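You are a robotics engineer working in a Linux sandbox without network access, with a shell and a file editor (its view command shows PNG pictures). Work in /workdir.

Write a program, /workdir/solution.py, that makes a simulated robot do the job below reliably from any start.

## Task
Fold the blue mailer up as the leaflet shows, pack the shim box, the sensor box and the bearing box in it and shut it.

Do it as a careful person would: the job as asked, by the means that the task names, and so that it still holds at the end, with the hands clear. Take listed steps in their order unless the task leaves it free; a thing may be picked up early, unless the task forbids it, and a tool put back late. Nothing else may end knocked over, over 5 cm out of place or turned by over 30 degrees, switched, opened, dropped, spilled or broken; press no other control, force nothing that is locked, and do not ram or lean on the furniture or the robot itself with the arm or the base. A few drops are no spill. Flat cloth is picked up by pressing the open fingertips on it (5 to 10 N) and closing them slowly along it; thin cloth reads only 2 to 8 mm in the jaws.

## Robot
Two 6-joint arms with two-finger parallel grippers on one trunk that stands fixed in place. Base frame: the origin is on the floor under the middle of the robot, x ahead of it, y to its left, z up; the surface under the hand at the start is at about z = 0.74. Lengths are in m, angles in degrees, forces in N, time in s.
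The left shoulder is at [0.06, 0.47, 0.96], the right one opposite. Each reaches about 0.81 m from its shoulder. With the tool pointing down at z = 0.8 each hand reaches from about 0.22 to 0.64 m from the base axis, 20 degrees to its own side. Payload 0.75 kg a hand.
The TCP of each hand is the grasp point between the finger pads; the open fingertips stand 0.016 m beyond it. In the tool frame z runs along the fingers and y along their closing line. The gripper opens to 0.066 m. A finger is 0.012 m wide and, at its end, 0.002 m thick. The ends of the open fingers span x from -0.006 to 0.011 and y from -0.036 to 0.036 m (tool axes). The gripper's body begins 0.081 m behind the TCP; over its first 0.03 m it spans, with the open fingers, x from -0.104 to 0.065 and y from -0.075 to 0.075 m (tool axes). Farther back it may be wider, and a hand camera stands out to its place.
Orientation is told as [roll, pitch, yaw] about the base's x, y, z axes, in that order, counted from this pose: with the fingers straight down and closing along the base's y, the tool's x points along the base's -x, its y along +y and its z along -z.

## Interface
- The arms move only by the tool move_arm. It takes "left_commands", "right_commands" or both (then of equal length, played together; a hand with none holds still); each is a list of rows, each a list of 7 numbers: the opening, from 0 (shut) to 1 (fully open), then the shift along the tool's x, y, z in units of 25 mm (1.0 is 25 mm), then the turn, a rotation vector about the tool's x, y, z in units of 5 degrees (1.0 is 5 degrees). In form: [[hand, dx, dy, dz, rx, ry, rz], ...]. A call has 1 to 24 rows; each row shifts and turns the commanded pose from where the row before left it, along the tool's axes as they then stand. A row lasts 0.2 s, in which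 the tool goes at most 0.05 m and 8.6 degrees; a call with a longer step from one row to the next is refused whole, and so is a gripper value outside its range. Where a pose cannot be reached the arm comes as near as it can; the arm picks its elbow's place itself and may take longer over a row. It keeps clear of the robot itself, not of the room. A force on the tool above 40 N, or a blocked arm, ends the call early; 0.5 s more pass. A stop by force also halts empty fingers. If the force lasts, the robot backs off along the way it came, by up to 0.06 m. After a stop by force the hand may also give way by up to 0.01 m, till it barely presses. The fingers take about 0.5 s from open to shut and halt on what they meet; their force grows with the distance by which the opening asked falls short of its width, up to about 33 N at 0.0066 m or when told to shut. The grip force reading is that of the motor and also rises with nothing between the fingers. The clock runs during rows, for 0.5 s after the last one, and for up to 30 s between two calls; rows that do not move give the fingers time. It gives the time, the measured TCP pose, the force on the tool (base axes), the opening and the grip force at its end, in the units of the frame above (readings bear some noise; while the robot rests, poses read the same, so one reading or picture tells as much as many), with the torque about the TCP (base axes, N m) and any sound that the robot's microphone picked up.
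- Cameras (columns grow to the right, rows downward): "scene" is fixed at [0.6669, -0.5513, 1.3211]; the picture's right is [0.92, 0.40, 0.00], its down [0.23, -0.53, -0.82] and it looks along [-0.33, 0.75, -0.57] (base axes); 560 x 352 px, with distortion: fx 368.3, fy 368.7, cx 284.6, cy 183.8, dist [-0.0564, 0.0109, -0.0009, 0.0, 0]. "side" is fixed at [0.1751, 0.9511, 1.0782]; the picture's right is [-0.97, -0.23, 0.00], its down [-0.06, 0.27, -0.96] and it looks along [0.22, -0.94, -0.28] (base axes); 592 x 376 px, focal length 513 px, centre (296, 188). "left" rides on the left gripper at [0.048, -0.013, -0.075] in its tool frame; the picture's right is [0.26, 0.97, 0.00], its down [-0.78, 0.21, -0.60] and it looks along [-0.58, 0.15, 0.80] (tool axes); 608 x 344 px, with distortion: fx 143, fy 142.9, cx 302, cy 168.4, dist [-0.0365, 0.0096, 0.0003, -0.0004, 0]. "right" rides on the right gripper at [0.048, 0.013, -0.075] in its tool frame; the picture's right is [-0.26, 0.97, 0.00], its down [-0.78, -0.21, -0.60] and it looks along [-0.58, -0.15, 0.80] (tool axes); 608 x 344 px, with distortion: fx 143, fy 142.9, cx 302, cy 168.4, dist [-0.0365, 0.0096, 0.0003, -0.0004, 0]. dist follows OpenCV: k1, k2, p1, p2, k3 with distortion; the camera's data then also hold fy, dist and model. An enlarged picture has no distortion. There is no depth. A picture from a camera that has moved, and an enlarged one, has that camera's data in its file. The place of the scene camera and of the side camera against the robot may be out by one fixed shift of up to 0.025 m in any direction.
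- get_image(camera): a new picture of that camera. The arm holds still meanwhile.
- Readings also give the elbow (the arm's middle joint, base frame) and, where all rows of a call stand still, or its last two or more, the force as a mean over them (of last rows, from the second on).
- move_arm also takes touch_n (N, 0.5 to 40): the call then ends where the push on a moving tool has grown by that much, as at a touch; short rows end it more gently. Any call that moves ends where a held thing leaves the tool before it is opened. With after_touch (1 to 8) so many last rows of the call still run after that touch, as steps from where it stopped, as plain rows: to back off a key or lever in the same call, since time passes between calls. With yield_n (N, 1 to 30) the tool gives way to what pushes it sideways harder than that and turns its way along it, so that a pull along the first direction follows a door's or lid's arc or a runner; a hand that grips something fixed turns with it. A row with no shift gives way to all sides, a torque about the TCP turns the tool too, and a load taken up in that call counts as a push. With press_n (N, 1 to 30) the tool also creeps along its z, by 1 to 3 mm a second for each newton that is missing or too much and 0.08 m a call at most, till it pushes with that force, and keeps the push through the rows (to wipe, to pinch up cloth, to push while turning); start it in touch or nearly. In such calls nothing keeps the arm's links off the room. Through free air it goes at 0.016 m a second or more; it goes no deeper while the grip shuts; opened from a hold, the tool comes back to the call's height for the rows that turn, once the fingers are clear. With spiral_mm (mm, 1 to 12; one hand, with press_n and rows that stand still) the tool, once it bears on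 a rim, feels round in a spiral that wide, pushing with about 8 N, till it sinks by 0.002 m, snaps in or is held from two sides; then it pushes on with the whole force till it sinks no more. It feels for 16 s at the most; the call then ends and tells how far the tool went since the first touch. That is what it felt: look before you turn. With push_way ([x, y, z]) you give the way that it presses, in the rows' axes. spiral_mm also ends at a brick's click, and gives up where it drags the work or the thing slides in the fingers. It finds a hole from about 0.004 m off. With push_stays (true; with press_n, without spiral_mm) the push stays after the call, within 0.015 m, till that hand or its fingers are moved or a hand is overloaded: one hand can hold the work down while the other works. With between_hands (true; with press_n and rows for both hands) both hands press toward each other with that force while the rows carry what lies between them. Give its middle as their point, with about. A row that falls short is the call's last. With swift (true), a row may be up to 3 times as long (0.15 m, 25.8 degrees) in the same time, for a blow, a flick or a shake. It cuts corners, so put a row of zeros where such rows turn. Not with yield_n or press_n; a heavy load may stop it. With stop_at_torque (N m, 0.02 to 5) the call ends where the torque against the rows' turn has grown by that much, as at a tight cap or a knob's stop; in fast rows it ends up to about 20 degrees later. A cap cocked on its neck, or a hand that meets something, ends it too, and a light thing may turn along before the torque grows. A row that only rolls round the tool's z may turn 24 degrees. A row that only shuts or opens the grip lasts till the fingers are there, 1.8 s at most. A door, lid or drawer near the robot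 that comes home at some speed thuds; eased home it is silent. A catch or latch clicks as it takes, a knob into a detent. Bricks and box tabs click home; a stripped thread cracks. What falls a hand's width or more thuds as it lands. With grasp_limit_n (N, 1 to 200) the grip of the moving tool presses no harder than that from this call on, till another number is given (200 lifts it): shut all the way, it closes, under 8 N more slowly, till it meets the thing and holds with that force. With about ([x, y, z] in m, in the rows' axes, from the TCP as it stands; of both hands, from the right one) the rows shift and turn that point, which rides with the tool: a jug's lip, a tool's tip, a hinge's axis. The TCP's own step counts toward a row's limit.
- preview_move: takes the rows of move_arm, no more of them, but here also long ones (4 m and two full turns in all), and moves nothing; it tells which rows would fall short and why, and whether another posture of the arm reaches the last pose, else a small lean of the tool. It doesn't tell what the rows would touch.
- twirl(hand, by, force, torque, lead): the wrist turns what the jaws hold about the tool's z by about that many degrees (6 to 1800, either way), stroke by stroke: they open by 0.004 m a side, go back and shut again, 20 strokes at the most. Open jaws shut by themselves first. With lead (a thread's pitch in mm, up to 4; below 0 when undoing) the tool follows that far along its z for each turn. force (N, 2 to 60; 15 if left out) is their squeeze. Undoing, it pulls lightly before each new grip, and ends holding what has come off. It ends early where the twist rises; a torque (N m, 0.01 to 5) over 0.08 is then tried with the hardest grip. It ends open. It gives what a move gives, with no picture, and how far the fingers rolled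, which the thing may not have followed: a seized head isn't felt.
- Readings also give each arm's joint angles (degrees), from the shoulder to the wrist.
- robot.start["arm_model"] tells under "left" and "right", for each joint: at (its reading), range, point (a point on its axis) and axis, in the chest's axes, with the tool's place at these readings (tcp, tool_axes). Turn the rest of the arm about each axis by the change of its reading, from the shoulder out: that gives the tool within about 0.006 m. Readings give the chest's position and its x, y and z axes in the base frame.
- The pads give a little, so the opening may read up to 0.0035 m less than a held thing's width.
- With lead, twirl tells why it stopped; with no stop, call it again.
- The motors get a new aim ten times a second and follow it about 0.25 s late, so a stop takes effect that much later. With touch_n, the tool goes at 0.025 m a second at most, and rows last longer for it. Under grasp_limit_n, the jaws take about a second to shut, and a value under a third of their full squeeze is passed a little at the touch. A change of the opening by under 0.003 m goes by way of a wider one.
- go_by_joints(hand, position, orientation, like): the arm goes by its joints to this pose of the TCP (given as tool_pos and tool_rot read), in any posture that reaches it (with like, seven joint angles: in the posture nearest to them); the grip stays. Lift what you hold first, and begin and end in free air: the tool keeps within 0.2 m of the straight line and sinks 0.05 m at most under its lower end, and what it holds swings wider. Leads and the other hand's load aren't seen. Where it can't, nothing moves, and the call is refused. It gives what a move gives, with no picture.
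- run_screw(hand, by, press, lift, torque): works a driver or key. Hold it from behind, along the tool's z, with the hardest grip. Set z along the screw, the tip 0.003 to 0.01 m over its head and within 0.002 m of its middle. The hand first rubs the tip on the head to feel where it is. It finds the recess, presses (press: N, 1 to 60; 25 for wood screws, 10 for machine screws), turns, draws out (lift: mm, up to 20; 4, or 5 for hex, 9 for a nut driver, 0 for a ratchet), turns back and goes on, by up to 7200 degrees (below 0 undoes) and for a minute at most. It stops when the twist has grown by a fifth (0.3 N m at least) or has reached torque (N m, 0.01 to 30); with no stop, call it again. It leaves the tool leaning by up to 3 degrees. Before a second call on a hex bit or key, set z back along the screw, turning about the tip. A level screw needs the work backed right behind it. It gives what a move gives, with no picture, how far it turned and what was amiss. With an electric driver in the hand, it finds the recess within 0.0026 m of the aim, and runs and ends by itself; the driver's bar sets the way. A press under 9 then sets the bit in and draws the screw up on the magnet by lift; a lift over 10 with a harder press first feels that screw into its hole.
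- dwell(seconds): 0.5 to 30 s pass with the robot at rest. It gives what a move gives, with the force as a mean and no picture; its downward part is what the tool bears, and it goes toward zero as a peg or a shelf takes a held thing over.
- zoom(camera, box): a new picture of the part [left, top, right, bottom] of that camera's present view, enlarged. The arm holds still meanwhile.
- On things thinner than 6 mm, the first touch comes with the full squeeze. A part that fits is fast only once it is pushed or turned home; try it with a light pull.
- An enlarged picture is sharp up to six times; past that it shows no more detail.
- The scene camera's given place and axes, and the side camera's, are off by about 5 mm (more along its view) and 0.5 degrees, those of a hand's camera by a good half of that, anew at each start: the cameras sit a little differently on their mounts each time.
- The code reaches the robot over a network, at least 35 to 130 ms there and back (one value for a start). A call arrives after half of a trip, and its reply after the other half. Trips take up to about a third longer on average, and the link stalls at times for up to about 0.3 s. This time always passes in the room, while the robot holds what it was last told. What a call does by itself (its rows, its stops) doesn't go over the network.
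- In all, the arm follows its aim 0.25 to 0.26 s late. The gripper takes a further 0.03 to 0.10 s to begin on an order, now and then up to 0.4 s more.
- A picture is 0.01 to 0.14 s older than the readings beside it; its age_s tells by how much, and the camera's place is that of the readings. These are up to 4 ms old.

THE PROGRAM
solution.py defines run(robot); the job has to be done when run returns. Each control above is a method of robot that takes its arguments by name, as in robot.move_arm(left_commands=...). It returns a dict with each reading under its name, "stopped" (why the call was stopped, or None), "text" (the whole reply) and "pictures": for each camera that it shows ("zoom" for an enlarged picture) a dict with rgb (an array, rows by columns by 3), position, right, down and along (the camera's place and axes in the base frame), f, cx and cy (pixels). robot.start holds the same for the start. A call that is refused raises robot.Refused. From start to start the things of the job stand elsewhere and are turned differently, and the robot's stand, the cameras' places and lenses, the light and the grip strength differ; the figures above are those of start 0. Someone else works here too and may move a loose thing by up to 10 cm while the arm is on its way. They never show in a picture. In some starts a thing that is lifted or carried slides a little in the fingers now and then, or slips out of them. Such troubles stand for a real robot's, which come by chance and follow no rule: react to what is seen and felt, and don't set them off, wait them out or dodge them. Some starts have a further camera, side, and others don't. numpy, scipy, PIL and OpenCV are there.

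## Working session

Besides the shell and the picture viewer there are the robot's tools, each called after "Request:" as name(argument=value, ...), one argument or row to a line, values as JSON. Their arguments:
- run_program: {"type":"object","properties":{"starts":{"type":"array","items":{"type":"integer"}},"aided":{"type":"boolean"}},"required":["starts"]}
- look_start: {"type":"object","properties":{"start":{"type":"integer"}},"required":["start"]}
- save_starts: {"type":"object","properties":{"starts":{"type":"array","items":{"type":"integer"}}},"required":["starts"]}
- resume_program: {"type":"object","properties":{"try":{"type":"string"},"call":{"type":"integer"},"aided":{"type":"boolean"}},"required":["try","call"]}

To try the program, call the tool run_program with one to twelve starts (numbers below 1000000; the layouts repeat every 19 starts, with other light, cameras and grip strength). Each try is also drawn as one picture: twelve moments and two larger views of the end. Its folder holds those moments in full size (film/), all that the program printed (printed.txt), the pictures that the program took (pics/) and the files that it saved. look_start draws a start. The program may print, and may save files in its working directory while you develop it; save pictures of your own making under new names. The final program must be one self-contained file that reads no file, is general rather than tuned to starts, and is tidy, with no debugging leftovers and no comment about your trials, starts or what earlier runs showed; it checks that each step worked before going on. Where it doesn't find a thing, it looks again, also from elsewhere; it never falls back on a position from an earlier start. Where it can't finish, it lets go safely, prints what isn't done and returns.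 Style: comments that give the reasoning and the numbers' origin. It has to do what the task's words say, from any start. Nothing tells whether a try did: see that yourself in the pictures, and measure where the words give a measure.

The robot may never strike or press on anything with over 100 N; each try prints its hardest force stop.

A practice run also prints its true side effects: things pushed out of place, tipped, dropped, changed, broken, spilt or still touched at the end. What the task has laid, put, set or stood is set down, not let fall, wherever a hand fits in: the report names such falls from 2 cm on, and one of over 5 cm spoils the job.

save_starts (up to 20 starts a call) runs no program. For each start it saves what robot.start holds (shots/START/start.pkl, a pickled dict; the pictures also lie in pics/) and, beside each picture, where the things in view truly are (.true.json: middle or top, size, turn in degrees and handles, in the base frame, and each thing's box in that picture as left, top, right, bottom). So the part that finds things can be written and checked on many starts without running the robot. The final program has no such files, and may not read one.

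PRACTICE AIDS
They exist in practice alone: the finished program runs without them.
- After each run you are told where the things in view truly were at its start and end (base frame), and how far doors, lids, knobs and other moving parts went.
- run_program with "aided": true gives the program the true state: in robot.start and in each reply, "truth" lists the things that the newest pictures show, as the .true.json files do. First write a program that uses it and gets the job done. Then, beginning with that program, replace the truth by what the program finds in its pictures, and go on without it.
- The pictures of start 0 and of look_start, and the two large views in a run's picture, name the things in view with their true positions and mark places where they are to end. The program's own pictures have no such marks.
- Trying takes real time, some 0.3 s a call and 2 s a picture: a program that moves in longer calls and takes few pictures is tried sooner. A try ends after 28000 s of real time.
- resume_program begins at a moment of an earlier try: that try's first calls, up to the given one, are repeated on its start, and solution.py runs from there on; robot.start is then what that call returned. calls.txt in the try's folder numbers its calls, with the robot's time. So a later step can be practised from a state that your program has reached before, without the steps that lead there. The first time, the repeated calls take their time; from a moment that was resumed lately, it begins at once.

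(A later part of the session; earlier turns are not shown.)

```bash
cd /workdir && ls src dev && wc -l src/*.py && cat build.sh out.sh
```

```text
dev:
an3.py
an3b.py
blank0.py
dry.py
e1.py
e2.py
env1.py
fit1.py
fit2.py
fit3.py
fit4.py
fit5.py
fitf.py
fitf2.py
fitf3.py
fitf4.py
fitf5.py
fitk.py
harness.py
kin.py
lib.py
model.py
p1.py
p2.py
p3.py
p4.py
plan.py
plot.py
rig0.py
show.py
tr.py
v
vis0.py
x1.py
x10.py
x11.py
x12.py
x13.py
x14.py
x15.py
x16.py
x2.py
x3.py
x4.py
x5.py
x6.py
x7.py
x8.py
x9.py

src:
a_geom.py
b_camera.py
c_blank.py
d_rig.py
e_fold.py
f_walls.py
  153 src/a_geom.py
  112 src/b_camera.py
  139 src/c_blank.py
  241 src/d_rig.py
   65 src/e_fold.py
   51 src/f_walls.py
  761 total
#!/bin/bash
# usage: build.sh dev/experiment.py [checkpoint path]
cd /workdir; cat src/*.py dev/harness.py $1 > solution.py
if [ -n "$2" ]; then echo "CK='/workdir/$2'" >> solution.py; python3 -c "import pickle;print('resume at call',pickle.load(open('$2','rb'))['n'])"; else echo "CK=None" >> solution.py; fi
cat src/*.py > dev/lib.py; python3 -m py_compile solution.py
python3 dev/dry.py
#!/bin/bash
cd /workdir; d=$(ls -d runs/* | tail -1); cat $d/out.txt; python3 dev/show.py $d ${@:-3}; date +%H:%M
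```

```bash
cd /workdir && cat src/a_geom.py src/b_camera.py
```

```text
import cv2
import numpy as np
from scipy.ndimage import map_coordinates
from scipy.optimize import least_squares

# All lengths are in mm and all angles in degrees; the robot's metres are converted on the way in.
SIDE = {"left": 1, "right": -1}
OTHER = {"left": "right", "right": "left"}
TABLE = 740.0
X, Y, Z = np.eye(3)


class GiveUp(Exception):
    """A step did not work and cannot be put right."""


# ---------------------------------------------------------------- geometry

def vec(*values):
    return np.array(values, float)


def unit(v):
    return np.asarray(v, float) / np.linalg.norm(v)


def sind(a):
    return np.sin(np.radians(a))


def cosd(a):
    return np.cos(np.radians(a))


def wrap(a):
    return (a + 180) % 360 - 180


def rot(w):
    """Rotation matrix of a rotation vector."""
    return cv2.Rodrigues(np.radians(np.asarray(w, float)))[0]


def rotvec(R):
    return np.degrees(cv2.Rodrigues(np.ascontiguousarray(R[:3, :3]))[0].ravel())


def pose(R=np.eye(3), p=(0, 0, 0)):
    T = np.eye(4)
    T[:3, :3], T[:3, 3] = R, p
    return T


def inv(T):
    return pose(T[:3, :3].T, -T[:3, :3].T @ T[:3, 3])


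def at(T, points):
    return np.asarray(points, float) @ T[:3, :3].T + T[:3, 3]


def nudge(x):
    """Small pose from a shift and a rotation vector."""
    return pose(rot(x[3:6]), x[:3])


def apart(A, B):
    """Shift and rotation vector that lead from pose A to pose B, in A's axes."""
    D = inv(A) @ B
    return np.r_[D[:3, 3], rotvec(D)]


def turn_about(point, w):
    R = rot(w)
    return pose(R, point - R @ point)


def blend(A, B, t):
    return pose(A[:3, :3] @ rot(t * apart(A, B)[3:]), A[:3, 3] + t * (B[:3, 3] - A[:3, 3]))


def on_table(x, y, yaw):
    return pose(rot(yaw * Z), (x, y, TABLE))


def heading(T):
    return np.degrees(np.arctan2(T[1, 0], T[0, 0]))


# ---------------------------------------------------------------- arm kinematics

DOWN = np.diag([-1.0, 1, -1])           # the tool's axes at roll = pitch = yaw = 0
# From robot.start["arm_model"] with all joints turned back to zero: the arm then stands
# straight up, with a 59.5 mm crank at the elbow.
CRANK, UPPER, FORE, HAND = 59.5, 300.0, 300.0, 199.7
LIMITS = np.array([[-175, 175], [-104, 70], [2, 178], [-175, 175], [-105, 126], [-175, 175]])


def shoulder(h):
    return vec(60, 470 * SIDE[h], 960)


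def links(h, q):
    """Elbow, wrist and tool pose at the six joint angles q."""
    s = -SIDE[h]
    R = rot(s * q[0] * Z) @ rot(q[1] * Y)
    elbow = shoulder(h) + R @ (CRANK, 0, UPPER)
    R = R @ rot(q[2] * Y)
    wrist = elbow + FORE * R[:, 2]
    R = R @ rot(s * q[3] * Z) @ rot(q[4] * Y) @ rot(s * q[5] * Z)
    return elbow, wrist, pose(R, wrist + HAND * R[:, 2])


def forward(h, q):
    return links(h, q)[2]


def inverse(h, T):
    """Joint angles for a tool pose, elbow up and wrist bent down; at full stretch if it is too far."""
    s, R = -SIDE[h], T[:3, :3]
    w = T[:3, 3] - HAND * R[:, 2] - shoulder(h)
    upper, crank = np.hypot(CRANK, UPPER), np.arctan2(CRANK, UPPER)
    bend = np.arccos(np.clip((w @ w - upper ** 2 - FORE ** 2) / (2 * upper * FORE), -1, 1))
    rise = np.arctan2(FORE * np.sin(bend), upper + FORE * np.cos(bend))
    q1, q2, q3 = np.degrees([np.arctan2(w[1], w[0]),
                             np.arctan2(np.hypot(w[0], w[1]), w[2]) - rise - crank, bend + crank])
    M = (rot(q1 * Z) @ rot((q2 + q3) * Y)).T @ R
    q4, q5, q6 = np.degrees([np.arctan2(M[1, 2], M[0, 2]), np.arccos(np.clip(M[2, 2], -1, 1)),
                             np.arctan2(M[2, 1], -M[2, 0])])
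    return vec(s * q1, q2, q3, s * q4, q5, s * q6)


def slack(h, T):
    """Degrees to the nearest joint limit, to a straight elbow or to a straight wrist."""
    q = inverse(h, T)
    return min((q - LIMITS[:, 0]).min(), (LIMITS[:, 1] - q).min(), q[2] - 15, q[4] - 8)


def tilted(toward, tilt, yaw):
    """Tool axes: pointing down with this yaw, then swung by tilt so that the fingers point
    toward that compass direction."""
    return rot(tilt * vec(sind(toward), -cosd(toward), 0)) @ rot(yaw * Z) @ DOWN


def tip(finger=0, gap=0.0):
    """Middle of a fingertip's edge in the tool frame: finger is +1 or -1 along y, 0 for shut jaws."""
    return vec(3.3, finger * gap / 2, 16)


def placed(R, point, part=tip()):
    """The tool pose with axes R that brings this part of the tool to the point."""
    return pose(R, np.asarray(point, float) - R @ part)


# ---------------------------------------------------------------- cameras

def mount(h):
    """The hand camera's nominal pose in the tool frame (mean of the camera data against the tool pose)."""
    along = unit((-0.577, 0.1528 * SIDE[h], 0.8024))
    right = unit(np.cross(along, Z))
    right *= np.sign(right[1])
    return pose(np.array([right, np.cross(along, right), along]).T, (48, -12.7 * SIDE[h], -74.5))


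class View:
    """A picture with its lens and the camera's pose T (x right, y down, z along the view)."""

    def __init__(self, picture):
        self.rgb = np.asarray(picture["rgb"])
        self.f = vec(picture["f"], picture.get("fy", picture["f"]))
        self.centre = vec(picture["cx"], picture["cy"])
        self.dist = np.asarray(picture.get("dist", np.zeros(5)), float)
        axes = np.array([picture["right"], picture["down"], picture["along"]], float).T
        self.T = pose(rot(rotvec(axes)), 1000 * np.asarray(picture["position"], float))
        self.size = vec(*self.rgb.shape[1::-1])

    def project(self, points, T=None):
        d = at(inv(self.T if T is None else T), points)
        x, y = [d[..., k] / np.maximum(d[..., 2], 1) for k in (0, 1)]
        k1, k2, p1, p2, k3 = self.dist
        r = np.minimum(x * x + y * y, 9)
        bent = np.stack([x * k + 2 * p1 * x * y + p2 * (r + 2 * x * x),
                         y * k + p1 * (r + 2 * y * y) + 2 * p2 * x * y], -1)
        return self.centre + self.f * bent

    def within(self, px, margin=3):
        return ((px > margin) & (px < self.size - 1 - margin)).all(-1)

    def sample(self, px):
        """Red, green and blue at these pixels."""
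        return [map_coordinates(self.rgb[..., c], [px[..., 1], px[..., 0]], np.float32, order=1, mode="nearest")
                for c in range(3)]

    def across(self, points, tangents, outward, T=None):
        """Pixels of points on edges, with the edges' outward normals in the picture."""
        px = self.project(points, T)
        d = self.project(points + 0.1 * tangents, T) - px
        n = np.c_[-d[:, 1], d[:, 0]] / (np.linalg.norm(d, axis=1)[:, None] + 1e-12)
        out = self.project(points + 0.1 * outward, T) - px
        return px, n * np.sign((out * n).sum(1))[:, None]

    def from_above(self, grid):
        """The colours that the picture shows at a grid of points; black where they are out of view."""
        px = self.project(grid).astype(np.float32)
        px[at(inv(self.T), grid)[..., 2] < 20] = -9
        return cv2.remap(self.rgb, px[..., 0], px[..., 1], cv2.INTER_LINEAR).astype(np.float32)


def steepest(level, allowed, steps, reach, least):
    """Offset of the strongest rise along each profile, to a fraction of a pixel, and whether there is one."""
    rise = np.zeros_like(level)
    rise[:, 2:-2] = level[:, 4:] - level[:, :-4]
    score = np.where(allowed, rise, 0) * np.exp(-0.8 * (steps / reach) ** 2)
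    rows = np.arange(len(level))[:, None]
    best = np.clip(score.argmax(1), 4, len(steps) - 5)[:, None]
    near = best + np.arange(-3, 4)
    weight = np.maximum(rise[rows, near] - 0.4 * rise[rows, best], 0)
    return (weight * steps[near]).sum(1) / (weight.sum(1) + 1e-9), score[rows, best][:, 0] > least


def refine(errors, x, spread, scale, rounds=4):
    """Robust Gauss-Newton fit of x (prior: zero, give or take spread); returns x and its information."""
    for _ in range(rounds):
        r = errors(x)
        J = np.array([(errors(x + 1e-3 * e) - r) / 1e-3 for e in np.eye(len(x))]).T
        weight = (1 + (r / scale) ** 2) ** -1.5 / (2 * scale) ** 2
        info = J.T @ (J * weight[:, None]) + np.diag(spread ** -2.0)
        x = x - np.linalg.solve(info, J.T @ (weight * r) + x / spread ** 2)
    return x, info


# Corners of the +y fingertip when shut, triangulated from hand pictures at several openings:
# the two ends of the chisel edge, the outer corner, and points up the outer and the far inner edge.
FINGER = np.array([[8, 0.1, 16], [-1.4, 0, 15.7], [8.1, 2.4, 16], [15.7, 17.1, -20], [-14.1, 3.5, -20]])


def finger_edges(gap):
    rows = [np.array([FINGER[a] + t * (FINGER[b] - FINGER[a]) + Y * gap / 2, unit(FINGER[b] - FINGER[a]), out])
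            * (1, side, 1)
            for side in (1, -1)
            for a, b, count, out in ((0, 1, 4, (0, -1, 1)), (2, 3, 10, (1, 1, 1)), (1, 4, 10, (-1, -1, 1)))
            for t in (np.arange(count) + 0.7) / (count + 0.4)]
    return np.array(rows).transpose(1, 0, 2)


def find_mount(h, views, gap):
    """The camera's true pose in the tool frame, from the outline of the open black fingers."""
    points, tangents, outward = finger_edges(gap)
    x = np.zeros(6)
    for reach in (10, 6, 3, 2):
        found = []
        for view in views:
            px, n = view.across(points, tangents, outward, mount(h) @ nudge(x))
            steps = np.arange(-reach - 3, reach + 3.1, 0.5)
            level = np.max(view.sample(px[:, None] + steps[:, None] * n[:, None]), axis=0)
            allowed = np.zeros(level.shape, bool)
            allowed[:, 6:-6] = (level[:, :-12] < 0.6 * level[:, 12:]) & (level[:, 12:] > 80)
            offset, ok = steepest(level, allowed, steps, 2 * reach, 15)
            found.append((points[ok], (px + offset[:, None] * n)[ok], n[ok]))
        P, seen, n = map(np.concatenate, zip(*found))
        x, _ = refine(lambda x: ((views[0].project(P, mount(h) @ nudge(x)) - seen) * n).sum(1),
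                      x, vec(3, 3, 5, 0.2, 0.2, 0.2), max(0.4, reach / 4))
    return mount(h) @ nudge(x)
```

```bash
cd /workdir && cat src/c_blank.py src/d_rig.py
```

```text
# ---------------------------------------------------------------- the flat blank

# The mailer's frame: origin on the table under the middle of its floor, x toward the lid, y to the
# left. Its left half's outline was measured in a rectified, enlarged picture.
CARD = 3.0
HALF_OUTLINE = [
    (-129.5, 10.5), (-129.5, 90), (-127, 90), (-125.5, 117), (-111.5, 142.5), (-64.5, 142.5), (-60, 138),
    (-58, 138), (-58, 167), (-53.7, 167), (-51, 245), (51, 245), (53.7, 167), (58, 167), (58, 138), (60, 138),
    (64.5, 142.5), (111.5, 142.5), (125.5, 117), (127, 90), (129.5, 90), (129.5, 82.5), (131.5, 82.5),
    (132.7, 90), (137.6, 104), (148.8, 120), (163, 134), (178.5, 146.2), (210.5, 146.2), (232, 82.5),
    (239.3, 82.5), (239.3, 77.7), (283.5, 77.7), (292, 76), (299, 71.3), (303.8, 64), (305.5, 55.7)]
OUTLINE = np.array(HALF_OUTLINE + [(x, -y) for x, y in HALF_OUTLINE[::-1]])


def both_halves(points):
    return points + [(x, -y) for x, y in points[::-1]]


def make_panels():
    """Each panel's parent, a point on its crease, the axis about which it folds up and its outline."""
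    panels = {
        "floor": (None, None, None, both_halves([(-56.5, 93.2), (56.5, 93.2)])),
        "front wall": ("floor", (-56.5, 0), Y, both_halves([(-129.5, 90), (-56.5, 90)])),
        "back wall": ("floor", (56.5, 0), -Y, both_halves([(56.5, 90), (129.5, 90)])),
        "lid": ("back wall", (129.5, 0), -Y, both_halves([(129.5, 82.5), (239.3, 82.5)])),
        "tuck flap": ("lid", (239.3, 0), -Y, both_halves(
            [(239.3, 77.7), (283.5, 77.7), (292, 76), (299, 71.3), (303.8, 64), (305.5, 55.7)]))}
    ear = [(60, 90), (60, 138), (64.5, 142.5), (111.5, 142.5), (125.5, 117), (127, 90)]
    wing = [(131.5, 82.5), (132.7, 90), (137.6, 104), (148.8, 120), (163, 134), (178.5, 146.2), (210.5, 146.2),
            (232, 82.5)]
    for h, s in SIDE.items():
        for name, parent, crease, points in (
                ("front ear", "front wall", 90, [(-x, y) for x, y in ear[::-1]]),
                ("back ear", "back wall", 90, ear),
                ("lid wing", "lid", 82.2, wing),
                ("outer wall", "floor", 93.2, [(-58, 93.2), (-58, 166.2), (58, 166.2), (58, 93.2)]),
                ("wall top", h + " outer wall", 166.2, [(-53.7, 166.2), (-53.7, 173.1), (53.7, 173.1), (53.7, 166.2)]),
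                ("inner wall", h + " wall top", 173.1, [(-53.7, 173.1), (-51, 245), (51, 245), (53.7, 173.1)])):
            panels[h + " " + name] = (parent, (0, s * crease), s * X, [(x, s * y) for x, y in points][::s])
    return panels


PANELS = make_panels()


class Mailer:
    """Where the mailer lies and how far each crease stands folded."""

    def __init__(self, T):
        self.T = T
        self.angles = dict.fromkeys(list(PANELS)[1:], 0.0)

    def frame(self, name, bent={}):
        """Takes a point of the flat blank to where this panel has it, with these creases bent anew."""
        parent, crease, axis, _ = PANELS[name]
        if parent is None:
            return self.T
        return self.frame(parent, bent) @ turn_about(vec(*crease, CARD / 2), bent.get(name, self.angles[name]) * axis)

    def tool(self, h, toward, tilt, yaw, roll=0):
        """Tool axes against the mailer, given for the left hand and mirrored for the right."""
        s = SIDE[h]
        return self.T[:3, :3] @ tilted(s * toward, tilt, s * yaw) @ rot(s * roll * Z)


def outline_samples():
    """Points every 4 mm on the outline's longer edges (not on the tabs), with outward normals."""
    rows = []
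    for a, b in zip(OUTLINE, OUTLINE[1:]):
        length, t = np.linalg.norm(b - a), unit(b - a)
        for s in np.arange(3, length - 2.9, 4):
            x, y = a + s * t
            if not (abs(y) > 244 and 17 < abs(x) < 43):
                rows.append([(x, y, 0), (-t[1], t[0], 0)])
    return np.array(rows).transpose(1, 0, 2)


RIM, RIM_OUT = outline_samples()


def blueness(r, b):
    """About +0.3 on the card and -0.3 on the table top, in any of the lights."""
    return (b - r) / (b + r + 20)


def table_grid(step, x=(50, 800), y=(-620, 620), z=TABLE):
    xs, ys = np.meshgrid(np.arange(*x, step), np.arange(*y, step))
    return np.dstack([xs, ys, np.full(xs.shape, z)])


def spot_blank(view, near=None):
    """Rough pose of the flat blank and the share of it that agrees: the outline's best match in the
    picture seen from above. Blue counts for a pose inside the outline and against it outside, table
    colour the other way round, and whatever hides the table (the dark arms) not at all."""
    step, half = 4, 85
    if near is None:
        grid, yaws = table_grid(step, (-250, 950), (-750, 750)), np.arange(-180, 180, 3.0)
    else:
        grid = table_grid(step, near[0, 3] + vec(-400, 400), near[1, 3] + vec(-400, 400))
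        yaws = heading(near) + np.arange(-10, 11, 2.0)
    top = view.from_above(grid)
    blue = blueness(top[..., 0], top[..., 2])
    evidence = np.float32(blue > 0.15) - np.float32(blue < -0.15)
    best = (None, -np.inf)
    for yaw in yaws:
        inside = np.zeros((2 * half + 1,) * 2, np.uint8)
        cv2.fillPoly(inside, [np.int32(np.round(OUTLINE @ rot(yaw * Z)[:2, :2].T / step) + half)], 1)
        template = np.float32(2.0 * inside - cv2.dilate(inside, np.ones((11, 11), np.uint8)))
        _, score, _, (i, j) = cv2.minMaxLoc(cv2.matchTemplate(evidence, template, cv2.TM_CCORR))
        if score / np.abs(template).sum() > best[1]:
            best = (on_table(*grid[j + half, i + half, :2], yaw), score / np.abs(template).sum())
    return best


def fit_blank(view, T, reaches=(16, 12, 8, 5, 3, 3), spread=(20, 3.5)):
    """The camera's pose in the flat blank's frame, starting from T, with its information matrix."""
    x = np.zeros(6)
    for reach in reaches:
        now = T @ nudge(x)
        # Where the cut edge faces the camera, its foot borders on the table; elsewhere its top does.
        points = RIM + np.outer(((now[:3, 3] - RIM) * RIM_OUT).sum(1) < 0, CARD * Z)
        px, n = view.across(points, np.cross(RIM_OUT, Z), RIM_OUT, now)
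        steps = np.arange(-reach - 4, reach + 4.1, 0.5)
        r, _, b = view.sample(px[:, None] + steps[:, None] * n[:, None])
        blue, allowed = blueness(r, b), np.zeros(r.shape, bool)
        allowed[:, 8:-8] = (blue[:, :-16] > 0.1) & (blue[:, 15:-1] < -0.08) & (blue[:, 12:-4] < -0.05) \
            & (r[:, 12:-4] > 60)
        offset, ok = steepest(r, allowed, steps, reach, 15)
        ok &= view.within(px)
        if ok.sum() < 30:
            return None
        P, seen, n = points[ok], (px + offset[:, None] * n)[ok], n[ok]

        def errors(x):
            return ((view.project(P, T @ nudge(x)) - seen) * n).sum(1)
        x, info = refine(errors, x, np.repeat(np.float64(spread), 3), max(0.5, reach / 4))
    return (T @ nudge(x), info) if np.median(np.abs(errors(x))) < 0.4 else None


# ---------------------------------------------------------------- the arms

# Fitted to where the joints come to rest: each stops short of its command by FRICTION, against
# its last movement, and hangs off it by SAG per metre of the lever that the hand's weight has on it;
# the friction too grows with that lever. STIFFNESS (N m per radian) is the slope of the force
# reading against each joint's lag.
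FRICTION = vec(0.14, 0.1, 0.3, 0.21, 0.23, 0.23)
FRICTION_GROWTH = vec(0, 1.5, 0.63, 0, 0, 0)
SAG = vec(0, 2.04, 1.1, 6.1, 1.0, 0)
WEIGHT_AT = vec(0, 0, -142)
STIFFNESS = vec(65, 280, 280, 20, 100, 10)
FULL_GAP = 66.0
ROW = 0.2
NO_PUSH = np.zeros(3)


class Arm:
    """One arm: what it was told, what it reads and where it truly is."""

    def __init__(self, h, reading):
        self.h = h
        self.error = np.zeros(12)       # joint offsets, shift of the arm's foot, shift of the tool
        self.mount = mount(h)
        self.bias = np.zeros(6)
        self.part = tip()               # the point of the tool that pushes
        self.update(reading)
        self.restart()
        # At the start the arm hangs about 6 mm under a command that points straight down.
        self.command = pose(DOWN, self.read[:3, 3] + (1, 0, 6))

    def update(self, reading):
        roll, pitch, yaw = reading[self.h + "_tool_rot"]
        self.read = pose(rot(yaw * Z) @ rot(pitch * Y) @ rot(roll * X) @ DOWN,
                         1000 * np.array(reading[self.h + "_tool_pos"]))
        self.q = inverse(self.h, self.read)
        self.gap = 1000 * reading[self.h + "_finger_gap"]
        self.force = np.array(reading[self.h + "_wrist_force"])

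    def restart(self):
        """After a stop, the robot's command is the pose that it reads."""
        self.command, self.aim, self.aim_gap = self.read, self.T, min(self.gap, FULL_GAP)
        self.q_aim, self.drag, self.push = self.q, np.zeros(6), NO_PUSH

    def true(self, q, error=None):
        e = self.error if error is None else error
        return pose(p=e[6:9]) @ forward(self.h, q + e[:6]) @ pose(p=e[9:])

    def joints(self, T):
        """The readings at which the tool truly has the pose T."""
        e = self.error
        return inverse(self.h, pose(p=-e[6:9]) @ T @ pose(p=-e[9:])) - e[:6]

    @property
    def T(self):
        return self.true(self.q)

    def levers(self, q, point):
        """How far this point of the tool goes for each joint, in metres per radian."""
        here = at(forward(self.h, q), point)
        return np.array([at(forward(self.h, q + 0.01 * e), point) - here for e in np.eye(6)]) / np.radians(10)

    def give(self, way):
        """How far the pushing part gives way to a force along this direction, in mm per newton."""
        return 1000 * ((self.levers(self.q, self.part) @ way) ** 2 / STIFFNESS).sum()

    def lead(self, q):
        """How far the joints' commands must lie from q to hold the arm there with its push."""
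        lever = self.levers(q, WEIGHT_AT)[:, 2]
        return self.bias + SAG * lever + (FRICTION + FRICTION_GROWTH * np.abs(lever)) * self.drag \
            + np.degrees(self.levers(q, self.part) @ self.push / STIFFNESS)

    def learn(self, joints=True, share=0.45):
        """In free air, what is left between aim and reading is partly an error of the lead."""
        self.bias = np.clip(self.bias + joints * share * np.clip(self.q_aim - self.q, -0.8, 0.8), -1.5, 1.5)

    def from_here(self):
        """Plan on from where the tool is, not from where it was meant to be."""
        self.aim, self.q_aim = self.T, self.q

    def row(self, T, gap):
        """The row of move_arm that aims the tool at T, leading each joint by its friction."""
        q = self.joints(T)
        if (q < LIMITS[:, 0]).any() or (q > LIMITS[:, 1]).any() or q[2] < 12:
            raise GiveUp("the %s hand cannot reach %s" % (self.h, np.round(T[:3, 3])))
        self.drag = np.clip(self.drag + (q - self.q_aim) / 0.1, -1, 1)
        step = apart(self.command, forward(self.h, q + self.lead(q)))
        step /= max(1, np.linalg.norm(step[:3]) / 49, np.linalg.norm(step[3:]) / 8.5)
        self.command = self.command @ nudge(step)
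        self.aim, self.q_aim, self.aim_gap = T, q, gap
        return [float(np.clip(gap / FULL_GAP, 0, 1))] + (step / vec(25, 25, 25, 5, 5, 5)).tolist()


class Rig:
    """Both arms and the cameras, in the true base frame."""

    def __init__(self, robot):
        self.robot = robot
        self.arms = {h: Arm(h, robot.start) for h in SIDE}
        self.scene_fix = np.eye(4)
        self.heard = ""

    def __getitem__(self, h):
        return self.arms[h]

    def take(self, reading):
        for arm in self.arms.values():
            arm.update(reading)
        self.heard += reading["text"]
        return reading

    def move(self, ways, speed=120.0, spin=35.0, free=True, least=0.2, squeeze=None):
        """Lead the hands through their waypoints together. ways maps a hand to a list of poses,
        (pose, gap) or (pose, gap, push); lists are of equal length. Speeds are per second, and a leg
        lasts least seconds or more. free tells that the hands end on nothing firmer than a flap."""
        rows, before = {h: [] for h in ways}, {h: self[h].q for h in ways}
        for legs in zip(*ways.values()):
            starts = [(self[h].aim, self[h].aim_gap, self[h].push) for h in ways]
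            ends = [(leg if isinstance(leg, tuple) else (leg,)) for leg in legs]
            ends = [end + start[len(end):] for start, end in zip(starts, ends)]
            steps = [apart(start[0], end[0]) for start, end in zip(starts, ends)]
            seconds = max(max(np.linalg.norm(s[:3]) / speed, np.linalg.norm(s[3:]) / spin, least) for s in steps)
            count = int(np.ceil(seconds / ROW - 1e-6))
            for h, (A, gap_a, push_a), (B, gap_b, push_b) in zip(ways, starts, ends):
                for t in np.arange(1, count + 1) / count:
                    self[h].push = push_a + t * (push_b - push_a)
                    rows[h].append(self[h].row(blend(A, B, t), gap_a + t * (gap_b - gap_a)))
        for i in range(0, len(rows[h]), 24):
            order = {h + "_commands": rows[h][i:i + 24] for h in ways}
            if squeeze:
                order["grasp_limit_n"] = squeeze
            reading = self.take(self.robot.move_arm(**order))
            if reading["stopped"]:
                for arm in self.arms.values():
                    arm.restart()
                raise GiveUp("a move was stopped: %s" % reading["stopped"])
            if "out of reach" in reading["text"]:
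                raise GiveUp("a move fell short")
        for h in ways:
            if free and not self[h].push.any():
                self[h].learn((self[h].q - before[h]) * self[h].drag > 0.3)
                self[h].q_aim = self[h].q

    def travel(self, goals, speed=220.0):
        """Through free air to these (pose, gap), joint by joint: a straight path may pass a straight wrist."""
        ways = {}
        for h, (T, gap) in goals.items():
            arm = self[h]
            ways[h] = [(arm.true(q), gap) for q in np.linspace(arm.joints(arm.aim), arm.joints(T), 7)[1:-1]] + [(T, gap)]
        self.move(ways, speed, 40)

    def wait(self, seconds):
        self.take(self.robot.dwell(seconds=float(seconds)))

    def settle(self, *hands, within=0.8):
        """In free air: correct what friction has left between the tools and their aims."""
        biases = {h: self[h].bias for h in hands}
        for _ in range(3):
            off = [h for h in hands if np.linalg.norm(apart(self[h].T, self[h].aim)[:3]) > within]
            if off:
                self.move({h: [self[h].aim] for h in off}, free=False)
            for h in off:
                self[h].learn()
                self[h].q_aim = self[h].q
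        for h in hands:
            self[h].bias = biases[h]

    def hold(self, poses, newtons=8.0):
        """Come down from just above these poses until the fingertips rest on the card, and keep it down.
        The push is given to the joints as torques: a command straight down would drag the card along."""
        self.move({h: [pose(p=7 * Z) @ T] for h, T in poses.items()}, 60)
        self.move({h: [pose(p=-2.5 * Z) @ T] for h, T in poses.items()}, 20, free=False)
        for h in poses:
            self[h].from_here()
            self[h].drag, self[h].push = np.zeros(6), -newtons * Z
        self.move({h: [self[h].aim] * 2 for h in poses})

    def let_up(self, *hands, by=25.0):
        """End a hold and rise straight up."""
        for h in hands:
            self[h].from_here()
            self[h].push = np.zeros(3)
        self.move({h: [self[h].aim, pose(p=by * Z) @ self[h].aim] for h in hands}, 80)

    def look(self, camera, box=None):
        """A picture, with the camera's pose as well as it is known."""
        if box is None:
            view = View(self.robot.get_image(camera=camera)["pictures"][camera])
        else:
            view = View(self.robot.zoom(camera=camera, box=[int(b) for b in box])["pictures"]["zoom"])
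        if camera in SIDE:
            view.T = self[camera].T @ self[camera].mount
        elif camera == "scene":
            view.T = self.scene_fix @ view.T
        return view


def parked(h):
    """Beside the work, high enough to pass over anything on the table."""
    return placed(tilted(0, 0, -40 * SIDE[h]), (310, 340 * SIDE[h], 960))


def calibrate(rig, blank):
    """Each hand looks at the flat blank from several poses. One fit then gives the blank's pose and
    the errors of both arms, so that the fingertips are known against the card to about 1 mm."""
    sights = []
    for h, s in SIDE.items():
        arm, views, qs = rig[h], [], []
        # x and y of the fingertips from the blank's middle, their height, and the tool's lean and yaw
        for x, y, z, toward, tilt, yaw in (
                (40, 150, 110, -60, 5, -30), (50, 60, 120, -10, 30, 20), (130, 60, 110, -60, 25, -30),
                (60, -20, 90, -90, 40, -80), (30, 60, 100, -150, 25, -130), (50, 170, 90, -120, 10, -170)):
            point = blank[:3, 3] + (x, s * y, z)
            point[0], point[1] = max(point[0], 320), s * max(s * point[1], y - 40)
            rig.move({h: [placed(tilted(s * toward, tilt, s * yaw), point)]}, 200, 40)
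            views.append(rig.look(h))
            qs.append(arm.q)
        rig.move({h: [parked(h)]}, 200, 40)
        arm.mount = find_mount(h, views, arm.gap)
        for view, q in zip(views, qs):
            view.T = arm.true(q) @ arm.mount
            fit = fit_blank(view, inv(spot_blank(view, blank)[0]) @ view.T)
            if fit:
                # 0.5 mm and 0.1 degrees of play in the joints come on top of the picture's own error
                spread = np.linalg.inv(fit[1]) + np.diag(np.repeat([0.5, 0.1], 3) ** 2)
                sights.append((h, q, fit[0], np.linalg.cholesky(np.linalg.inv(spread)).T))
        if sum(sight[0] == h for sight in sights) < 4:
            raise GiveUp("the %s hand's camera cannot make out the blank" % h)
    spread = np.r_[np.tile([1, 1, 1, 2, 2, 5, 2, 2, 2, 0.7, 0.7, 0.7], 2), 30, 30, 5]

    def errors(x):
        place = blank @ pose(rot(x[26] * Z), (x[24], x[25], 0))
        return np.concatenate([x / spread] + [
            weight @ apart(seen, inv(place) @ rig[h].true(q, x[:12] if h == "left" else x[12:24]) @ rig[h].mount)
            for h, q, seen, weight in sights])
    x = least_squares(errors, least_squares(errors, np.zeros(27)).x, loss="soft_l1", f_scale=1.5).x
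    rig["left"].error, rig["right"].error = x[:12], x[12:24]
    for arm in rig.arms.values():
        arm.aim = arm.true(arm.q_aim)
    return blank @ pose(rot(x[26] * Z), (x[24], x[25], 0))
```

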